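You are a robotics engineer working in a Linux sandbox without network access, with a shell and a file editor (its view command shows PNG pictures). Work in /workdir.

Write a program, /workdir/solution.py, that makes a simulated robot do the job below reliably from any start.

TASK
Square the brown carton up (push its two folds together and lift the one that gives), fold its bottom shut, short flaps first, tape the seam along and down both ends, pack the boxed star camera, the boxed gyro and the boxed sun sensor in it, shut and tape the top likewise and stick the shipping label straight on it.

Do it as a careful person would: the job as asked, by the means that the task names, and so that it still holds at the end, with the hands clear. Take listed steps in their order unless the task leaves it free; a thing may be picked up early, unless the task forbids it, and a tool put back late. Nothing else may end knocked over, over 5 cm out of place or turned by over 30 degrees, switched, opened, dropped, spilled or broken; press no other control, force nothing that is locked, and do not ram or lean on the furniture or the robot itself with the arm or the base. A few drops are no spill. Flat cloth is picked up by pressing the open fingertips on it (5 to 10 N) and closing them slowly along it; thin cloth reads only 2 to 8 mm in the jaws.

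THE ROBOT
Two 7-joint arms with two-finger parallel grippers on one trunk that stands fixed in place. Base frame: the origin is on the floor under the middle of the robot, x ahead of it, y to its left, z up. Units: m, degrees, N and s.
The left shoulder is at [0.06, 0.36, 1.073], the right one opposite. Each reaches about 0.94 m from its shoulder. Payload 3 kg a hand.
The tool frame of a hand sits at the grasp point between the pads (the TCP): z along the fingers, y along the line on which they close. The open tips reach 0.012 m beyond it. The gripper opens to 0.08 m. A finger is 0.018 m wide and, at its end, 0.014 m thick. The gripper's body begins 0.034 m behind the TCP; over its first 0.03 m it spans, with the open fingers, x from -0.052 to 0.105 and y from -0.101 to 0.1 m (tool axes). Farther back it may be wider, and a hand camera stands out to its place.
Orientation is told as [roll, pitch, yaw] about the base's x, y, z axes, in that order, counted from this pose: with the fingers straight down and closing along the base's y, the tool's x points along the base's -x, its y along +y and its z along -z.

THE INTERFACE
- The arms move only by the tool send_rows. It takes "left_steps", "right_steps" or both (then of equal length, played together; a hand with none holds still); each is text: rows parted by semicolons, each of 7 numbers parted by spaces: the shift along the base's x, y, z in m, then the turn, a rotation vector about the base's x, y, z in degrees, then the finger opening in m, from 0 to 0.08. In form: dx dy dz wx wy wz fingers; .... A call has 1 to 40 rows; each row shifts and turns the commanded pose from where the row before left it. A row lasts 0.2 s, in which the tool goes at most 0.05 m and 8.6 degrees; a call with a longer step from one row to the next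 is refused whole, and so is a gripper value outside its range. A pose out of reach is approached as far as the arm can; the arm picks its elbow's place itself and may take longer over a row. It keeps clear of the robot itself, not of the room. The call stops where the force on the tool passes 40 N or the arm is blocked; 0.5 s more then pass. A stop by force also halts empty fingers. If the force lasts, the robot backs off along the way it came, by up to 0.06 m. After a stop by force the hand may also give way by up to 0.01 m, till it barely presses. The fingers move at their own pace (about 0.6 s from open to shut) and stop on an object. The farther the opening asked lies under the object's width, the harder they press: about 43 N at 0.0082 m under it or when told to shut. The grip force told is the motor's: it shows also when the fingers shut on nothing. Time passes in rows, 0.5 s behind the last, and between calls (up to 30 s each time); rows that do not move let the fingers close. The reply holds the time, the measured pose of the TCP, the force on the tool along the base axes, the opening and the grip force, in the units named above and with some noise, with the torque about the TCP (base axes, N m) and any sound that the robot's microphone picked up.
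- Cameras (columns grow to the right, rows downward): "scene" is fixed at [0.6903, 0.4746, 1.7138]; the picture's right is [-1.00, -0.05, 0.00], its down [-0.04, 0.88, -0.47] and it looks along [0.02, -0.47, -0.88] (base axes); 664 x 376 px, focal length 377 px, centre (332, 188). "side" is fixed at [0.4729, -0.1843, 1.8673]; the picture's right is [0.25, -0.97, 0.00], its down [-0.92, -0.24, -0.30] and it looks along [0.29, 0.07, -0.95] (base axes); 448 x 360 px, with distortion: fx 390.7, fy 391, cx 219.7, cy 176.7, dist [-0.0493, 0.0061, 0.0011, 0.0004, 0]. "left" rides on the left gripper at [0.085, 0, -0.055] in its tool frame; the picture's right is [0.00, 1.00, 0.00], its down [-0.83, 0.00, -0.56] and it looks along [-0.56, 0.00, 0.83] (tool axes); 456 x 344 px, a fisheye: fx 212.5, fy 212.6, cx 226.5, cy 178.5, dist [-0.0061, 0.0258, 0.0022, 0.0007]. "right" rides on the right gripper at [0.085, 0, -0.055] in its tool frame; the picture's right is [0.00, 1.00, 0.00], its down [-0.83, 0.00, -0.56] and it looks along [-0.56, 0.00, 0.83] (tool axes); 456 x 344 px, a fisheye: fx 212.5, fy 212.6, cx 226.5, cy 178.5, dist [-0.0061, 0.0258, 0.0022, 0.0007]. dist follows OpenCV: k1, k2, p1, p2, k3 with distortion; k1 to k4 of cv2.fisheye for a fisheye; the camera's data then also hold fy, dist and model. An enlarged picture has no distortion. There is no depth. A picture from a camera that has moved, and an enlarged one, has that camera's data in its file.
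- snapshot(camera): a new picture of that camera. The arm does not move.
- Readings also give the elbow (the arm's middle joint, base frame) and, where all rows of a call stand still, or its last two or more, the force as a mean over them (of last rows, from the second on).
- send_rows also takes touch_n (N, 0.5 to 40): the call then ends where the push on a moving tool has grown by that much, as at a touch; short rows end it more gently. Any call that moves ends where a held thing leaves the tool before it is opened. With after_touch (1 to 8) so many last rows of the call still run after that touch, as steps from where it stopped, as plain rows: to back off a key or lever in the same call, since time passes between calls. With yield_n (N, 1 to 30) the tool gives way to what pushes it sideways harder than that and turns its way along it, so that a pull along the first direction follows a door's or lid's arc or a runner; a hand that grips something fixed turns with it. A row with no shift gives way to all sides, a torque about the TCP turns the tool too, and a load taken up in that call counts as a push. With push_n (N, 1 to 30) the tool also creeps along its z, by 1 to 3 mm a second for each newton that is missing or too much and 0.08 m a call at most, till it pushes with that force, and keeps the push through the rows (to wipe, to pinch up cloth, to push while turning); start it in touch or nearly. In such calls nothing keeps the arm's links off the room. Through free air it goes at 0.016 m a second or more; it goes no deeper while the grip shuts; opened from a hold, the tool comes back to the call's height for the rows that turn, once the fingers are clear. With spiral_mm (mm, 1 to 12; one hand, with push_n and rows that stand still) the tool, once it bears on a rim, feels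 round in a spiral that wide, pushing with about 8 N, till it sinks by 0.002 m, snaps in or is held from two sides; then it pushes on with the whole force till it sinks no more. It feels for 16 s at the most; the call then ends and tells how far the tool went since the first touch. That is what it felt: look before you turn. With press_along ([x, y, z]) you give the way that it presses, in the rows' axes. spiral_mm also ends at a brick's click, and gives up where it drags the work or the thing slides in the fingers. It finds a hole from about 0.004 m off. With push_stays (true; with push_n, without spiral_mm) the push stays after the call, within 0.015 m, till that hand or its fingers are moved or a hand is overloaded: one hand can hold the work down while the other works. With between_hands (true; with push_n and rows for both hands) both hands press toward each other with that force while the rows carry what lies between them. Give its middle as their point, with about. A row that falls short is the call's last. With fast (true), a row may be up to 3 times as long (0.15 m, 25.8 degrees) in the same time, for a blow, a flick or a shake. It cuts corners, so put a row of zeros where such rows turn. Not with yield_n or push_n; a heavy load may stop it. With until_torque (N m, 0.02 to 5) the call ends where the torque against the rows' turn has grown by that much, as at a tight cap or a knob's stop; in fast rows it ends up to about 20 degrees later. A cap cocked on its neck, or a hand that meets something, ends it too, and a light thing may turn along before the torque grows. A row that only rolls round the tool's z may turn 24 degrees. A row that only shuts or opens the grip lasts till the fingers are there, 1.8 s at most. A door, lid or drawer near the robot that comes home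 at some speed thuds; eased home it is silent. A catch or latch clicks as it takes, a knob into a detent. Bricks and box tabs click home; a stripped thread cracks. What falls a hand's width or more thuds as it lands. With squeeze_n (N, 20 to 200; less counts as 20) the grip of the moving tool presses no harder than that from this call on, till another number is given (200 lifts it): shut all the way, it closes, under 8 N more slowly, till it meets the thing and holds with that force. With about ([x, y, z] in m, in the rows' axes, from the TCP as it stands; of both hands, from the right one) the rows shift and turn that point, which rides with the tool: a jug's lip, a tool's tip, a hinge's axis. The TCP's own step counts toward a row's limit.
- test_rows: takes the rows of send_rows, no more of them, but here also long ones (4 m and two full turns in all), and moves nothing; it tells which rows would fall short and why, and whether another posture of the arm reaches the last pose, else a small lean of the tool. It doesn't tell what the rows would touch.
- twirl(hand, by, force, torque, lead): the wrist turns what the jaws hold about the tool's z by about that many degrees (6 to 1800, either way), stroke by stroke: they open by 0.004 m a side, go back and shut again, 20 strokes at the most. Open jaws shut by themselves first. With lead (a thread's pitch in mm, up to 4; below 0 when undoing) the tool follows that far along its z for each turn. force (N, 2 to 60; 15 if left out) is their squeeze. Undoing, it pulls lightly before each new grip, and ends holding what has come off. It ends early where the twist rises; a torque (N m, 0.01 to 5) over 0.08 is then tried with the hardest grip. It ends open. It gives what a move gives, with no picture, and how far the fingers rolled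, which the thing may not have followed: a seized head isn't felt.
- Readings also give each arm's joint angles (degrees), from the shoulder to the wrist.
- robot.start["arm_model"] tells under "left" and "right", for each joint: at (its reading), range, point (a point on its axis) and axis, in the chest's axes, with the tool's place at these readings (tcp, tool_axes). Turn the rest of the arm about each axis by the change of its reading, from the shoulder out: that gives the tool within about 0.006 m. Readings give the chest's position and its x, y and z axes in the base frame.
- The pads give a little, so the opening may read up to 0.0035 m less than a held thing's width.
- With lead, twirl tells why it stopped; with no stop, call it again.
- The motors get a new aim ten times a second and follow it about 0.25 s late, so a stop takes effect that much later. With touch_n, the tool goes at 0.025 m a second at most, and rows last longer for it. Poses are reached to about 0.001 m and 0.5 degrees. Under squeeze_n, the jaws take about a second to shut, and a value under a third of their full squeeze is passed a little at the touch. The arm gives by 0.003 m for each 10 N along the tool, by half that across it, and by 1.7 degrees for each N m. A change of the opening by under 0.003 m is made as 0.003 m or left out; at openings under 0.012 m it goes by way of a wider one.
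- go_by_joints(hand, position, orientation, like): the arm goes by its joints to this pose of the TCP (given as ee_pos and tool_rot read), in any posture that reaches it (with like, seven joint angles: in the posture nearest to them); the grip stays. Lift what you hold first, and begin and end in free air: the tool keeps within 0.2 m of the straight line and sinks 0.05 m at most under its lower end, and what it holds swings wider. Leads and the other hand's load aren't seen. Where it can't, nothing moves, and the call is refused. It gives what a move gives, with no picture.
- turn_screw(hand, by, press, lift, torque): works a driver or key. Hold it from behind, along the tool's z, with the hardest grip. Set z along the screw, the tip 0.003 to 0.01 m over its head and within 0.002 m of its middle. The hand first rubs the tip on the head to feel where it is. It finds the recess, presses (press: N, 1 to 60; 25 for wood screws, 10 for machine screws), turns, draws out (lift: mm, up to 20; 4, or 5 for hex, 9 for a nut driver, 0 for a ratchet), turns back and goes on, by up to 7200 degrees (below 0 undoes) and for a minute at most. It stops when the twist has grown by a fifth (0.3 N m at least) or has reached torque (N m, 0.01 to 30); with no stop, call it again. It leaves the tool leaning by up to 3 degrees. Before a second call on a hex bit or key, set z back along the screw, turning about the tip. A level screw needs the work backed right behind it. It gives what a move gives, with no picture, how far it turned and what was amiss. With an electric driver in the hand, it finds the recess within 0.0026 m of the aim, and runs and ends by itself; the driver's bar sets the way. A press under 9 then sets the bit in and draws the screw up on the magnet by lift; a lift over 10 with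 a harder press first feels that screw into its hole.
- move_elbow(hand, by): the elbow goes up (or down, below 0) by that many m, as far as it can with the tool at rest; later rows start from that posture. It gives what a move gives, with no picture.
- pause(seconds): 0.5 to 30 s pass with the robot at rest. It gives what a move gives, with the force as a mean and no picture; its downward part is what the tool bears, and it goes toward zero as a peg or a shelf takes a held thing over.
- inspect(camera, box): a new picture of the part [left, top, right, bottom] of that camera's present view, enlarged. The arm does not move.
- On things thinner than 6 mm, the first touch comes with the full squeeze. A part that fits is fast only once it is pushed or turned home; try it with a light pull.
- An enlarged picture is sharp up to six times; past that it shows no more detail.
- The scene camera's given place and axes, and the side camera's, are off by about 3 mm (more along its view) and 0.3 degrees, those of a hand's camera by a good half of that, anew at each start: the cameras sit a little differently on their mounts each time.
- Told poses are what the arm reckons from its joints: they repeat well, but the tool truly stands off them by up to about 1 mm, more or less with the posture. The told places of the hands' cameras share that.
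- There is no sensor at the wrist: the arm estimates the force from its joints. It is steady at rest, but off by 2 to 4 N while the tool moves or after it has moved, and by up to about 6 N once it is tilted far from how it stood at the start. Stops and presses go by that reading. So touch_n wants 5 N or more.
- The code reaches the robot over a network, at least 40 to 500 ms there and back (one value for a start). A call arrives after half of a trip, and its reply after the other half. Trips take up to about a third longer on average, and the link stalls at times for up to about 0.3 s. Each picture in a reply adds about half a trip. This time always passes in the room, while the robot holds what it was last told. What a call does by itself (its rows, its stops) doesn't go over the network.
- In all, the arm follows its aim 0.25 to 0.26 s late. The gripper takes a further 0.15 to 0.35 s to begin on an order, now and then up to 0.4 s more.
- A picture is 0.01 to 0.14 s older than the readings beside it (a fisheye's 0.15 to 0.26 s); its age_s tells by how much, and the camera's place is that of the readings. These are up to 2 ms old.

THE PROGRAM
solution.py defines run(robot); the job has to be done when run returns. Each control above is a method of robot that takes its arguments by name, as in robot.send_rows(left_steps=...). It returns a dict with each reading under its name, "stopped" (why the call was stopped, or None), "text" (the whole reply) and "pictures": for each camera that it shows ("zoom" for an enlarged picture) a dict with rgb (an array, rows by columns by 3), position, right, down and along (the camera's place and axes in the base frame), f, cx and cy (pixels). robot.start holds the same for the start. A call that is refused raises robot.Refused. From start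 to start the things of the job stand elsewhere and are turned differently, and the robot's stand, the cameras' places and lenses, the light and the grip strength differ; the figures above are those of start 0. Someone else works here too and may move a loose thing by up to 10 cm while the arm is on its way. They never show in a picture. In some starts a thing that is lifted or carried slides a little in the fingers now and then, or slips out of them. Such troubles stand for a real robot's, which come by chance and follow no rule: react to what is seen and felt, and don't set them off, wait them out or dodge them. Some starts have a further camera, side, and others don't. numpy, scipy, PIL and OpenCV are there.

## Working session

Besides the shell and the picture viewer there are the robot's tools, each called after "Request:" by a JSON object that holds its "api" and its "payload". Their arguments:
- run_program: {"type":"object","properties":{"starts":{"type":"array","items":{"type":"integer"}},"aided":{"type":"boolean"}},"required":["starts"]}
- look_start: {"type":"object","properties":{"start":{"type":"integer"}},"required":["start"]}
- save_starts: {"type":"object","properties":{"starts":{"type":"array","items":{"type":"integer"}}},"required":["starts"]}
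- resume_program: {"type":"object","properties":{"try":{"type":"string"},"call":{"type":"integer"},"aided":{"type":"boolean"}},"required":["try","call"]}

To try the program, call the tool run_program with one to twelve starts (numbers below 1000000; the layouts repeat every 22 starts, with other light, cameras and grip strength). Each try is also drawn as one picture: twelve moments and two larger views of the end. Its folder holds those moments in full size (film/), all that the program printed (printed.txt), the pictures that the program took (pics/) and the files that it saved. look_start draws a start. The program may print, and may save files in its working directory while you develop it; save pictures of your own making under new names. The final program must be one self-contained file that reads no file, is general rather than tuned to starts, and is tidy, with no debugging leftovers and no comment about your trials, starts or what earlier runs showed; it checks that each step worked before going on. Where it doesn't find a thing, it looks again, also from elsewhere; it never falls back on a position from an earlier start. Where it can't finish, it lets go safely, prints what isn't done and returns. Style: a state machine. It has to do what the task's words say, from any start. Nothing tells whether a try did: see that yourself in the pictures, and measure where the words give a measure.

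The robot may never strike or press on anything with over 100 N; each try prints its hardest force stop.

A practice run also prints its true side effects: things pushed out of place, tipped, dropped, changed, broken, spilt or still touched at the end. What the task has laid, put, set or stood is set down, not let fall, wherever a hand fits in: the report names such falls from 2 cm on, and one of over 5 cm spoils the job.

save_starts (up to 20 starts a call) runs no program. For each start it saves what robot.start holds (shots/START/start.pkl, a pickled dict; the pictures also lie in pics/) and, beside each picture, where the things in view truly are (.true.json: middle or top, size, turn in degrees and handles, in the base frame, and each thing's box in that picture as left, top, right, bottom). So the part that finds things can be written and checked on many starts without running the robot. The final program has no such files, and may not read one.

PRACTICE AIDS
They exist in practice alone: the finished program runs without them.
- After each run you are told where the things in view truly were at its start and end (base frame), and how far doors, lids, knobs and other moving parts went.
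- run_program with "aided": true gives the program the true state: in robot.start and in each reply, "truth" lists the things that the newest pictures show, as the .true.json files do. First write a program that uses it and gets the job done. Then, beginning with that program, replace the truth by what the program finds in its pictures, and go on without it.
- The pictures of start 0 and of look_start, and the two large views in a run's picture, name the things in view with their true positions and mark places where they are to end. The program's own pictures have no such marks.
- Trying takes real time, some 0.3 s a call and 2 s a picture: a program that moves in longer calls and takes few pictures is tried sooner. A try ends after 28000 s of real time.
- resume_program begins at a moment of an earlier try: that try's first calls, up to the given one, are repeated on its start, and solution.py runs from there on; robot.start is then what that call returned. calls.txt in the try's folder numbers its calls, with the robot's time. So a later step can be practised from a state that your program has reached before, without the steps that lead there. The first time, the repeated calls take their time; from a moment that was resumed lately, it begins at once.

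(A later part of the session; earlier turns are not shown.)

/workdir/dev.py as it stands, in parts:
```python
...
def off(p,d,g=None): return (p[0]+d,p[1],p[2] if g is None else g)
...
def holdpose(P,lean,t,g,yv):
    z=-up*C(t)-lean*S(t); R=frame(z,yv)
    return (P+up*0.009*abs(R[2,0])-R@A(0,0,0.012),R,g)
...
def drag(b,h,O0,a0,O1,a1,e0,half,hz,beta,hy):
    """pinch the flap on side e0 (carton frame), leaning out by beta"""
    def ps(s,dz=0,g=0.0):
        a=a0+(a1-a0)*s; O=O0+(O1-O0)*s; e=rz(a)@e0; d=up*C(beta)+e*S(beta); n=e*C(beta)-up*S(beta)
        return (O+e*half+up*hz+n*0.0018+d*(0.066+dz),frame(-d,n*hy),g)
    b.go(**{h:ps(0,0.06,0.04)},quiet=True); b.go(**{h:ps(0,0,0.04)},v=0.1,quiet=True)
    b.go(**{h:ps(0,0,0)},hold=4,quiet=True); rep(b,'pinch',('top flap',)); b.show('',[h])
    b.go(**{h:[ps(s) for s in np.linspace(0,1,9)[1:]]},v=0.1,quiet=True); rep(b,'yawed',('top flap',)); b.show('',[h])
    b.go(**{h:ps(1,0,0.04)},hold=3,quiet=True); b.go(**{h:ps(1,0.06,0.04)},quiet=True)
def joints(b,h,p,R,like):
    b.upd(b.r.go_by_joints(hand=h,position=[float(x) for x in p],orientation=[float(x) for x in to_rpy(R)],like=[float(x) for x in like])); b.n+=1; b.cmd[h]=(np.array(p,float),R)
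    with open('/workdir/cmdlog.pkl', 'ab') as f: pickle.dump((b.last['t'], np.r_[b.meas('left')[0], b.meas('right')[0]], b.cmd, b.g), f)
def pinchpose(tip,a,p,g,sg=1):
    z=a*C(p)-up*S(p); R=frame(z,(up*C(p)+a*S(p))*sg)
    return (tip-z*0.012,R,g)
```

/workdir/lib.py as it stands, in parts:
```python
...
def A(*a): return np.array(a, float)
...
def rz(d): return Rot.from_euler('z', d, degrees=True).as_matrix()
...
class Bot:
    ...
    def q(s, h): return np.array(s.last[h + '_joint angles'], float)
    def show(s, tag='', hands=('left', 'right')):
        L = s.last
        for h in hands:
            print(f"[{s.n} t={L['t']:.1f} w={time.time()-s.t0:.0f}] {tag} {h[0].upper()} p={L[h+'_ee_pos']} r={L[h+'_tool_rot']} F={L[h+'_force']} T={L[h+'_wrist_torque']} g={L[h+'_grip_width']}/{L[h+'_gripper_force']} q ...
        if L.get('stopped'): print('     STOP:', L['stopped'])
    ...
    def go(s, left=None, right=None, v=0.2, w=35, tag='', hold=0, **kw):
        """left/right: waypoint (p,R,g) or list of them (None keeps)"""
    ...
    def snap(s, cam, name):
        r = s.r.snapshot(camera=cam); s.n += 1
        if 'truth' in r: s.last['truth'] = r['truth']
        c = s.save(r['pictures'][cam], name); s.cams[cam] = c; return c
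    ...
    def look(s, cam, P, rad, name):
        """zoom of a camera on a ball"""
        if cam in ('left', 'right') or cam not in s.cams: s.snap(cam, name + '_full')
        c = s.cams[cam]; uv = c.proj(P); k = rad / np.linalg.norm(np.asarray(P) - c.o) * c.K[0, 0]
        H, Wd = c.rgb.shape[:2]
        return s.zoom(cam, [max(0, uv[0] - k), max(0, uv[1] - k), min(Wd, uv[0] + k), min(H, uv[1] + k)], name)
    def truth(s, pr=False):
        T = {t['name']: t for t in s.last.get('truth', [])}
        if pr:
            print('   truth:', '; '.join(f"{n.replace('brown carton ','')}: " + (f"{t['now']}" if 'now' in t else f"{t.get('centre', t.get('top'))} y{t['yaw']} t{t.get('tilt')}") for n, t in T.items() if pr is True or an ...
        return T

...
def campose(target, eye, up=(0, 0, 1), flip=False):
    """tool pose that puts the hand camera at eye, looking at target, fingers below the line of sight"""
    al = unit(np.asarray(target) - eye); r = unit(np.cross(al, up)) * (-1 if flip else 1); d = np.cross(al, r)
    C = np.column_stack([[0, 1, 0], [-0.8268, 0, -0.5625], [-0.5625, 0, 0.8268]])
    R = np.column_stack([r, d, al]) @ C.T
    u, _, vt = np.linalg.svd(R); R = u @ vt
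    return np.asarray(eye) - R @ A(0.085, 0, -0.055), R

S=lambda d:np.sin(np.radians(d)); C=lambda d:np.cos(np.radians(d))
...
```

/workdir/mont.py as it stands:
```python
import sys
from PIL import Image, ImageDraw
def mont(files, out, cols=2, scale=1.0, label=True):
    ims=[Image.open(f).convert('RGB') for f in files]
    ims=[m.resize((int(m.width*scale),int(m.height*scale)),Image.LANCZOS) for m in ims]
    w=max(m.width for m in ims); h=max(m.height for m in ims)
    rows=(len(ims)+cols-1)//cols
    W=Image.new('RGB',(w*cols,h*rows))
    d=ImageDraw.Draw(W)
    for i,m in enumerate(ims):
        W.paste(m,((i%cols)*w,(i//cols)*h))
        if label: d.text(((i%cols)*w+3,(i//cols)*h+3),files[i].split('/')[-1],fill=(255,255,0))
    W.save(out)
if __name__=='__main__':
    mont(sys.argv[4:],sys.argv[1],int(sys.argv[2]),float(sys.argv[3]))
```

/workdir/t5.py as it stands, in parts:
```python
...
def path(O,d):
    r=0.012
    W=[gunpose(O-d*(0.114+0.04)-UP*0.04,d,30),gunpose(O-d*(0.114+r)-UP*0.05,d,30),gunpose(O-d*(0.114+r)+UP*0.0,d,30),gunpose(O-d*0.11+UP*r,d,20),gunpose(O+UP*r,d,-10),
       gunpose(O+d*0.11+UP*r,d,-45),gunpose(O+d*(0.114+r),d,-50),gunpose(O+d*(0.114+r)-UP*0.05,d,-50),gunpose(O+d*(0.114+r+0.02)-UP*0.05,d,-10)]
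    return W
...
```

```bash
cd /workdir; R=$(ls -d runs/* | tail -1); cut -c1-230 $R/log.txt | grep -v 'TEXT: ..hardest' | sed 's/top flap//g; s/ c .0.6[^|]*|/|/'; python mont.py v/a.png 4 0.8 $R/s[1-4].png; tail -2 $R/calls.txt
```

```text
cmd restored
[2 t=500.9 w=16] ready L p=[0.5858, -0.0225, 0.9804] r=[-0.1, -29.7, -19.9] F=[-1.1, 1.5, 2.9] T=[-0.11, -0.08, -0.02] g=0.0401/0.0 q=[48, 15, -13, 124, -20, 14, 35]
[2 t=500.9 w=16] ready R p=[0.8167, -0.2657, 1.0846] r=[-90.8, 60.4, 159.4] F=[-2.1, 1.6, -7.1] T=[0.07, -0.79, -0.31] g=0.0219/42.8 q=[-47, 53, 59, 88, 61, 53, 90]
5 t505 hold back =90.3 front =90.1| L [0.5861, -0.0233, 0.8595] [-0.6, 1.6, 12.0] | R [0.8168, -0.2659, 1.085] [-1.9, 3.6, -6.2] 
6 t508 wall back =90.3 front =90.1| L [0.5859, -0.0232, 0.8595] [-3.4, 2.2, 13.3] | R [0.9098, -0.1398, 0.9357] [-1.8, -0.3, -7.9] 
      roller -0.1433 -0.0502 0.001 [-13.  83.  49.  41.  52.  54.  95.] []
7 t510 touch back =87.4 front =87.1| L [0.5859, -0.0232, 0.8624] [-2.9, 1.1, 8.1] | R [0.8894, -0.1329, 0.936] [-0.9, 1.0, -6.0] stopped in row 8 (right hand): the force on the to
      roller -0.124 -0.0518 0.0008 [-19.  78.  52.  56.  56.  49.  88.] ['heard: rip']
8 t512 press back =90.3 front =90.3| L [0.5862, -0.0234, 0.8592] [-7.0, 3.2, 15.6] | R [0.8895, -0.1336, 0.9353] [3.7, -1.3, -7.4] 
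      roller -0.1238 -0.052 0.0005 [-19.  78.  52.  56.  56.  49.  88.] []
9 t514 up back =90.3 front =90.3| L [0.5862, -0.0234, 0.8592] [-7.0, 3.0, 15.6] | R [0.8892, -0.1336, 0.9832] [6.5, 0.4, -4.9] 
      roller -0.1223 -0.0031 -0.0013 [-20.  73.  52.  59.  56.  48.  91.] ['heard: rip']
10 t517 corner back =90.3 front =90.3| L [0.5863, -0.0234, 0.8592] [-6.3, 2.5, 14.9] | R [0.8573, -0.1214, 1.0003] [-1.9, 2.6, -0.4] 
      roller -0.0946 0.0088 0.0003 [-26.  67.  56.  73.  61.  43.  83.] ['heard: rip']
11 t522 top back =90.3 front =90.3| L [0.5863, -0.0235, 0.8591] [-5.9, 3.0, 14.5] | R [0.7096, -0.0667, 1.0294] [0.5, 1.2, 5.6] 
      roller 0.0064 0.0083 0.0006 [-44.  60.  75. 108.  78.  27.  41.] ['heard: rip, rip, rip']
13 t528 hold2 back =90.3 front =90.3| L [0.6554, 0.0195, 0.8593] [-5.7, 1.8, 23.4] | R [0.709, -0.0668, 1.0292] [-2.5, 0.9, 5.9] 
      roller 0.0073 0.0082 0.0005 [-45.  60.  75. 108.  78.  27.  41.] []
14 t531 top back =90.3 front =90.4| L [0.6555, 0.0195, 0.8593] [-5.6, 2.1, 23.8] | R [0.574, -0.0176, 1.0308] [0.8, 2.0, 10.0] 
      roller 0.0469 0.0078 0.0011 [-52.  61.  85. 126. 109.  20. -23.] ['heard: rip, rip']
15 t534 top back =90.3 front =90.4| L [0.6555, 0.0195, 0.8593] [-5.5, 1.1, 23.7] | R [0.4179, 0.038, 0.9406] [-2.2, 1.9, -2.3] 
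      roller 0.1037 0.0013 -0.001 [-40.  46.  72. 145. 136.  48. -90.] ['heard: rip, rip']
16 t539 c1 back =90.3 front =90.3| L [0.6556, 0.0195, 0.8593] [-6.1, 2.0, 24.1] | R [0.3724, 0.0548, 0.8818] [-0.5, 2.9, -6.7] 
      roller 0.1349 -0.0179 0.0001 [ -27.   49.   59.  147.  137.   58. -110.] []
17 t540 in back =90.3 front =90.3| L [0.6566, 0.0191, 0.8595] [-0.7, 0.7, 23.1] | R [0.3825, 0.0505, 0.8814] [-9.1, 4.8, -7.2] 
      roller 0.1243 -0.0195 0.0003 [ -28.   48.   59.  146.  135.   57. -108.] ['heard: rip']
18 t542 down back =90.3 front =90.3| L [0.6567, 0.0191, 0.8595] [-0.1, 0.0, 22.7] | R [0.3826, 0.0505, 0.8355] [-8.8, 3.7, -5.3] 
      roller 0.1241 -0.0651 0.0007 [ -23.   55.   52.  142.  131.   59. -111.] ['heard: rip, snap, rip']
19 t545 tilt-55 back =90.3 front =90.3| L [0.6571, 0.0191, 0.8594] [0.7, -0.3, 22.5] | R [0.4301, 0.033, 0.9171] [-2.6, 2.4, -7.9] 
      roller 0.1235 -0.0634 -0.001 [-39.  51.  68. 142. 131.  46. -75.] ['heard: rip, rip']
20 t546 tilt-45 back =90.3 front =90.3| L [0.6571, 0.0191, 0.8594] [0.5, 0.5, 22.6] | R [0.4526, 0.0247, 0.937] [-3.3, 3.6, -6.3] 
      roller 0.1235 -0.0624 -0.0004 [-43.  52.  72. 141. 129.  42. -62.] []
21 t547 tilt-35 back =90.3 front =90.3| L [0.6571, 0.0191, 0.8594] [0.6, 0.6, 22.7] | R [0.4745, 0.0171, 0.9534] [-6.7, 1.2, -6.4] 
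      roller 0.128 -0.061 -0.0 [-46.  55.  75. 138. 126.  37. -51.] ['heard: snap']
22 t548 pull back =90.3 front =90.3| L [0.6571, 0.0191, 0.8594] [0.6, 0.2, 22.4] | R [0.4326, 0.0322, 0.9623] [-0.2, 2.8, -5.9] 
      roller 0.1725 -0.0521 -0.0007 [-46.  52.  78. 143. 134.  40. -56.] []
23 t550 away back =90.3 front =90.3| L [0.6571, 0.0191, 0.8594] [0.6, 1.4, 22.3] | R [0.4324, 0.0324, 1.1124] [-0.6, 1.1, -7.7] 
      roller 0.1725 0.0981 -0.0006 [-62.  48. 105. 141. 145.  24. -50.] []
24 t552 free back =90.3 front =90.3| L [0.6891, 0.1125, 0.9194] [-0.2, -1.1, 1.3] | R [0.4327, 0.0325, 1.1126] [-1.1, 2.6, -6.3] 
[38 t=580.5 w=226]  L p=[0.8024, 0.3107, 0.8371] r=[50.3, 0.1, -66.2] F=[-2.0, 0.6, 1.5] T=[-0.13, -0.15, -0.35] g=0.0199/0.0 q=[-1, 45, 5, 94, -106, 23, 32]
[41 t=582.7 w=233]  L p=[0.8037, 0.3118, 0.8386] r=[50.8, 0.1, -66.3] F=[-1.5, 1.2, 3.9] T=[-0.26, -0.09, -0.26] g=0.0004/43.0 q=[0, 45, 5, 94, -107, 24, 33]
     STOP: stopped in row 1 (left hand): the force on the tool passed its limit at 40 N (the readings are from after the stop); the commanded pose is now the measured one
   truth: shipping label: [0.852, 0.332, 0.827] y-67.0 t0; label feeder: [0.867, 0.339, 0.777] y-66.0 t0
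[44 t=587.6 w=247]  L p=[0.6927, 0.2614, 0.897] r=[51.8, 0.0, -65.9] F=[-1.6, 1.4, 2.1] T=[-0.09, -0.05, -0.26] g=0.0004/43.5 q=[4, 24, 7, 119, -109, 30, 42]
   truth: shipping label: [0.728, 0.276, 0.856] y-66.0 t50; label feeder: [0.867, 0.339, 0.777] y-66.0 t0
258 583.4 s inspect
259 587.6 s send_rows
```

View /workdir/v/a.png

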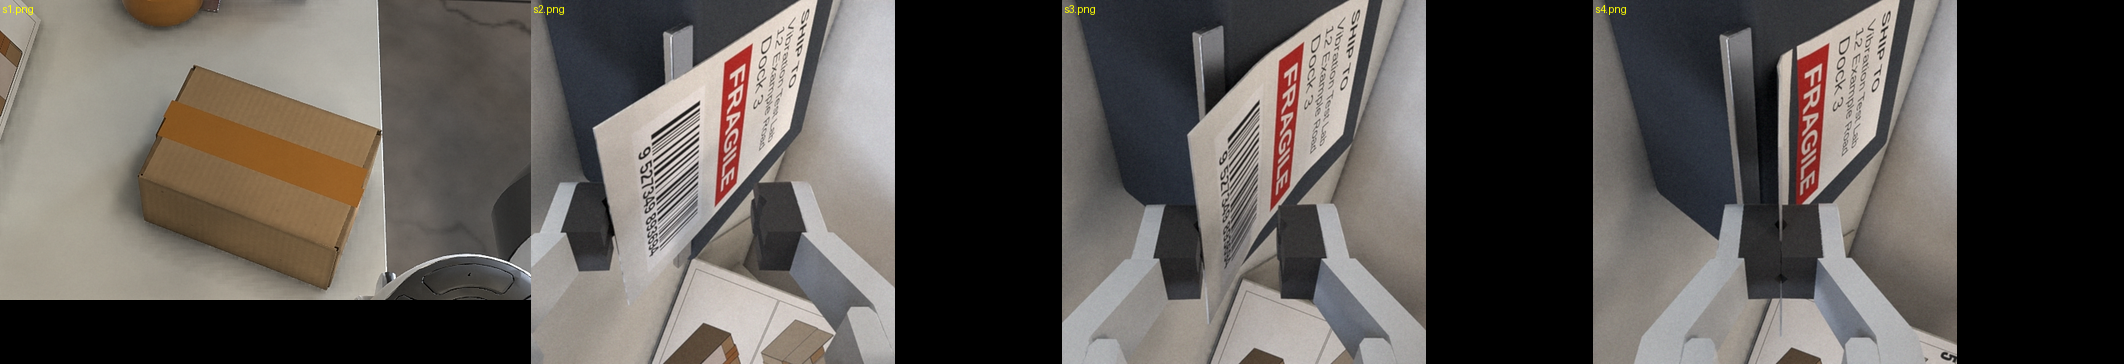

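```bash
cd /workdir; cat > solution.py <<'E'
import sys; sys.path.insert(0,'/workdir')
from dev import *
@quiet_run
def run(robot):
    b = Bot(robot); b.snap('scene','s0')
    def lab(tag): T=b.truth()['shipping label']; print(tag,T['centre'],T['yaw'],T['tilt'],T['foot_top_z'],b.last['left_force'],b.last['right_force'],b.last['stopped'],b.q('left').round(),b.q('right').round(),[l for l in b.last['text'].split('\n') if 'heard' in l or 'reach' in l])
    O=A(0.6655,-0.052,0.8455); a=rz(-20)[:,0]; s=rz(-20)[:,1]; F=O+a*0.05
    joints(b,'right',*campose(O-a*0.113-up*0.05,O-a*0.26-s*0.05+up*0.08),[-30,50,50,100,-30,60,-60]); b.look('right',O-a*0.113-up*0.05,0.08,'s1')
    def pose(th,p,r=0.076,dz=0,g=0.0):
        H=F+(-a*C(th)+up*S(th))*r+up*dz
        return pinchpose(H+(-a*C(p)+up*S(p))*0.026,a,p,g)
    pr=lambda x,dz,lat=-0.01,g=0.024: holdpose(O+a*x+s*lat+up*dz,-s,50,g,a)
    joints(b,'right',*off(pr(0.02,0.08),-s*0.08)[:2],[-30,50,50,100,-30,60,-60]); b.show()
    b.go(left=pinchpose(A(0.68,0.25,0.96),rz(24)[:,0],38,0),quiet=True)
    b.go(left=pose(48,38,dz=0.04),quiet=True); lab('above')
    b.go(left=[pose(48,38,dz=0.005),pose(30,42,0.075),pose(15,46,0.0755),pose(3,48,0.076)],v=0.03,w=15,quiet=True); lab('laid')
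    b.go(right=pr(0.015,0.03),v=0.1,quiet=True); b.look('right',O,0.09,'s2')
    b.go(right=pr(0.015,-0.006),v=0.03,hold=3,quiet=True); lab('press'); b.look('right',O,0.09,'s3')
    hr=pr(0.015,-0.006)
    b.go(left=pose(3,48,0.076,g=0.014),right=hr,hold=3,quiet=True); lab('open')
    p,R,g=pose(3,48,0.076,g=0.014); b.go(left=(p-R[:,2]*0.012,R,0.02),right=hr,v=0.02,quiet=True); lab('back'); b.look('right',O,0.09,'s4')
    b.go(left=(p-R[:,2]*0.03-a*0.01,R,0.02),right=hr,v=0.02,quiet=True); lab('back'); b.look('right',O,0.09,'s5')
    b.go(left=(p-R[:,2]*0.1,R,0.02),right=hr,v=0.05,quiet=True); lab('back')
    b.go(left=(A(0.55,0.3,1.05),R,0.02),right=pr(0.015,0.03),quiet=True); lab('up'); b.look('right',O,0.09,'s6')
    b.go(right=[pr(-0.026,0.03)],quiet=True);b.go(right=[pr(-0.026,-0.006)],v=0.03,hold=3,quiet=True); lab('press2')
    b.go(right=[pr(-0.026,0.05)],quiet=True); lab('up'); b.look('right',O,0.09,'s7'); b.go(right=off(pr(0,0.15),-s*0.15),quiet=True);  b.look('scene',O,0.14,'s8')
E
```

```text
(no output)
```

Request:
{"api": "resume_program", "payload": {"try": "038_start0", "call": 259, "aided": true}}

```text
start 0: the program ran to its end; ended at 635 s after 32 calls; force stops 1, the hardest at 40 N; side effects: none; picture: runs/039_start0/film.png
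truly, at the start (base frame, m): brown carton middle [0.746, 0.009, 0.742], turned -93.0 degrees; boxed star camera middle [0.8, -0.554, 0.761], turned -23.0 degrees; brown carton inside top [0.701, 0.011, 0.818], turned -93.0 degrees; boxed gyro middle [0.612, 0.324, 0.76], turned -6.0 degrees; boxed sun sensor middle [0.602, 0.224, 0.756], turned -90.0 degrees; shipping label middle [0.844, 0.329, 0.815], turned -66.0 degrees; brown carton back bottom flap middle [0.65, -0.137, 0.751], turned to 0.0 degrees (shut 90.0, open 0.0); brown carton back wall middle [0.739, -0.141, 0.751], turned to 178.0 degrees (shut 90.0, open 0.0); brown carton front bottom flap middle [0.657, 0.013, 0.742], turned to 0.0 degrees (shut 90.0, open 0.0); brown carton left bottom flap middle [0.663, 0.048, 0.748], turned to 0.0 degrees (shut 90.0, open 0.0); label feeder middle [0.868, 0.339, 0.777], turned -66.0 degrees; red tape gun middle [0.76, -0.35, 0.769], turned -7.0 degrees; brown carton left wall middle [0.747, 0.044, 0.748], turned to 2.0 degrees (shut 90.0, open 0.0); brown carton back top flap middle [0.828, -0.145, 0.751], turned to 0.0 degrees (shut 90.0, open 0.0)
truly, at the end (base frame, m): brown carton middle [0.661, -0.12, 0.792], turned 159.0 degrees; boxed star camera middle [0.687, -0.035, 0.804], turned 70.0 degrees; shipping label middle [0.658, -0.049, 0.848], turned -111.0 degrees; brown carton front top flap middle [0.675, -0.084, 0.843], turned to 90.3 degrees (shut 90.0, open 0.0); brown carton right top flap middle [0.619, -0.02, 0.839], turned to 90.2 degrees (shut 90.0, open 0.0); brown carton left top flap middle [0.755, -0.075, 0.839], turned to 90.0 degrees (shut 90.0, open 0.0); brown carton back top flap middle [0.699, -0.011, 0.843], turned to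 90.2 degrees (shut 90.0, open 0.0); brown carton right wall middle [0.583, -0.007, 0.792], turned to 88.4 degrees (shut 90.0, open 0.0); brown carton left wall middle [0.791, -0.088, 0.792], turned to 88.4 degrees (shut 90.0, open 0.0); red tape gun middle [0.761, -0.35, 0.769], turned -7.0 degrees; brown carton left bottom flap middle [0.755, -0.075, 0.745], turned to 89.7 degrees (shut 90.0, open 0.0); brown carton back wall middle [0.713, 0.025, 0.792], turned to 91.6 degrees (shut 90.0, open 0.0); label feeder middle [0.867, 0.339, 0.777], turned -66.0 degrees
truly, parts that move: brown carton back bottom flap turns from 90 (shut) to 0 (open) degrees: 0 at the start, 0 to 0 on the way, 0 at the end; brown carton back wall turns from 90 (shut) to 0 (open) degrees: 178 at the start, 91.6 to 178 on the way, 91.6 at the end; brown carton front bottom flap turns from 90 (shut) to 0 (open) degrees: 0 at the start, 0 to 0 on the way, 0 at the end; brown carton left bottom flap turns from 90 (shut) to 0 (open) degrees: 0 at the start, 0 to 89.8 on the way, 89.7 at the end; brown carton left wall turns from 90 (shut) to 0 (open) degrees: 2 at the start, 2 to 88.4 on the way, 88.4 at the end; brown carton back top flap turns from 90 (shut) to 0 (open) degrees: 0 at the start, 0 to 90.3 on the way, 90.2 at the end; brown carton front top flap turns from 90 (shut) to 0 (open) degrees: 52 at the start, 52 to 90.4 on the way, 90.3 at the end; brown carton right top flap turns from 90 (shut) to 0 (open) degrees: 90.3 at the start, 90.2 to 90.5 on the way, 90.2 at the end
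```

```bash
cd /workdir; R=$(ls -d runs/* | tail -1); cut -c1-260 $R/log.txt | grep -v 'TEXT: ..hardest'; python mont.py v/a.png 4 0.8 $R/s[1-8].png; tail -2 $R/calls.txt
```

```text
cmd restored
[5 t=598.6 w=26]  L p=[0.6931, 0.2611, 0.8971] r=[51.9, 0.0, -66.0] F=[-2.1, 0.8, 1.5] T=[0.04, -0.19, -0.34] g=0.0004/42.7 q=[4, 24, 7, 119, -109, 30, 42]
[5 t=598.6 w=26]  R p=[0.6504, -0.1527, 0.9399] r=[-0.1, 50.0, -110.1] F=[-0.7, 4.2, -1.8] T=[-0.49, -0.45, -0.25] g=0.05/0.0 q=[33, 20, -22, 121, 86, 46, 56]
above [0.673, -0.057, 0.925] -110.0 50 [0.884, 0.967] [-2.7, 1.9, 3.3] [-0.4, -0.4, 0.4] None [  15.   27.   18.  107. -111.   15.   23.] [ 33.  20. -22. 121.  86.  46.  56.] []
laid [0.665, -0.054, 0.862] -110.0 10 [0.844, 0.88] [-0.6, -0.4, 2.7] [-1.3, 0.0, 0.1] None [  16.   34.   16.  108. -103.   14.   15.] [ 33.  20. -22. 121.  86.  46.  56.] []
press [0.665, -0.052, 0.861] -110.0 5 [0.844, 0.877] [-1.4, 4.4, -2.2] [0.6, -5.5, 11.1] None [  16.   34.   16.  108. -104.   14.   15.] [ 35.  35. -17. 109.  97.  44.  52.] []
open [0.662, -0.051, 0.858] -111.0 2 [0.844, 0.871] [0.3, 0.1, 4.0] [-2.1, -3.8, 9.8] None [  16.   34.   16.  108. -104.   13.   15.] [ 35.  35. -17. 109.  97.  43.  52.] []
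back [0.658, -0.049, 0.847] -111.0 2 [0.844, 0.849] [-0.4, 0.9, 2.0] [-1.3, -2.7, 8.9] None [  16.   32.   17.  110. -104.   13.   16.] [ 35.  35. -17. 109.  97.  43.  52.] []
back [0.658, -0.049, 0.847] -111.0 2 [0.844, 0.851] [0.4, 0.3, 2.5] [-1.7, -2.4, 9.5] None [  16.   27.   17.  115. -105.   13.   18.] [ 35.  35. -17. 109.  97.  43.  52.] []
back [0.658, -0.049, 0.848] -111.0 1 [0.844, 0.851] [-0.1, 0.2, 1.9] [-1.0, -1.9, 8.7] None [ 15.  16.  18. 124. -96.  12.  12.] [ 36.  35. -17. 109.  97.  43.  52.] []
up [0.658, -0.049, 0.846] -111.0 0 [0.844, 0.847] [-1.9, -1.2, 2.4] [-1.3, 0.8, -1.1] None [ 52. -23. -56. 155. -46.   1. -73.] [ 36.  31. -18. 111.  94.  42.  56.] []
press2 [0.658, -0.049, 0.846] -111.0 0 [0.844, 0.847] [-2.5, 1.0, 2.9] [-0.7, 0.5, 10.1] None [ 52. -23. -55. 155. -46.   1. -72.] [ 37.  31. -15. 115. 101.  40.  48.] []
up [0.658, -0.049, 0.848] -111.0 0 [0.844, 0.851] [-2.7, -0.2, 2.1] [0.0, 0.8, -1.4] None [ 52. -23. -55. 155. -46.   1. -72.] [ 38.  24. -15. 118.  95.  38.  55.] []
290 634.9 s send_rows
291 635.2 s inspect
```

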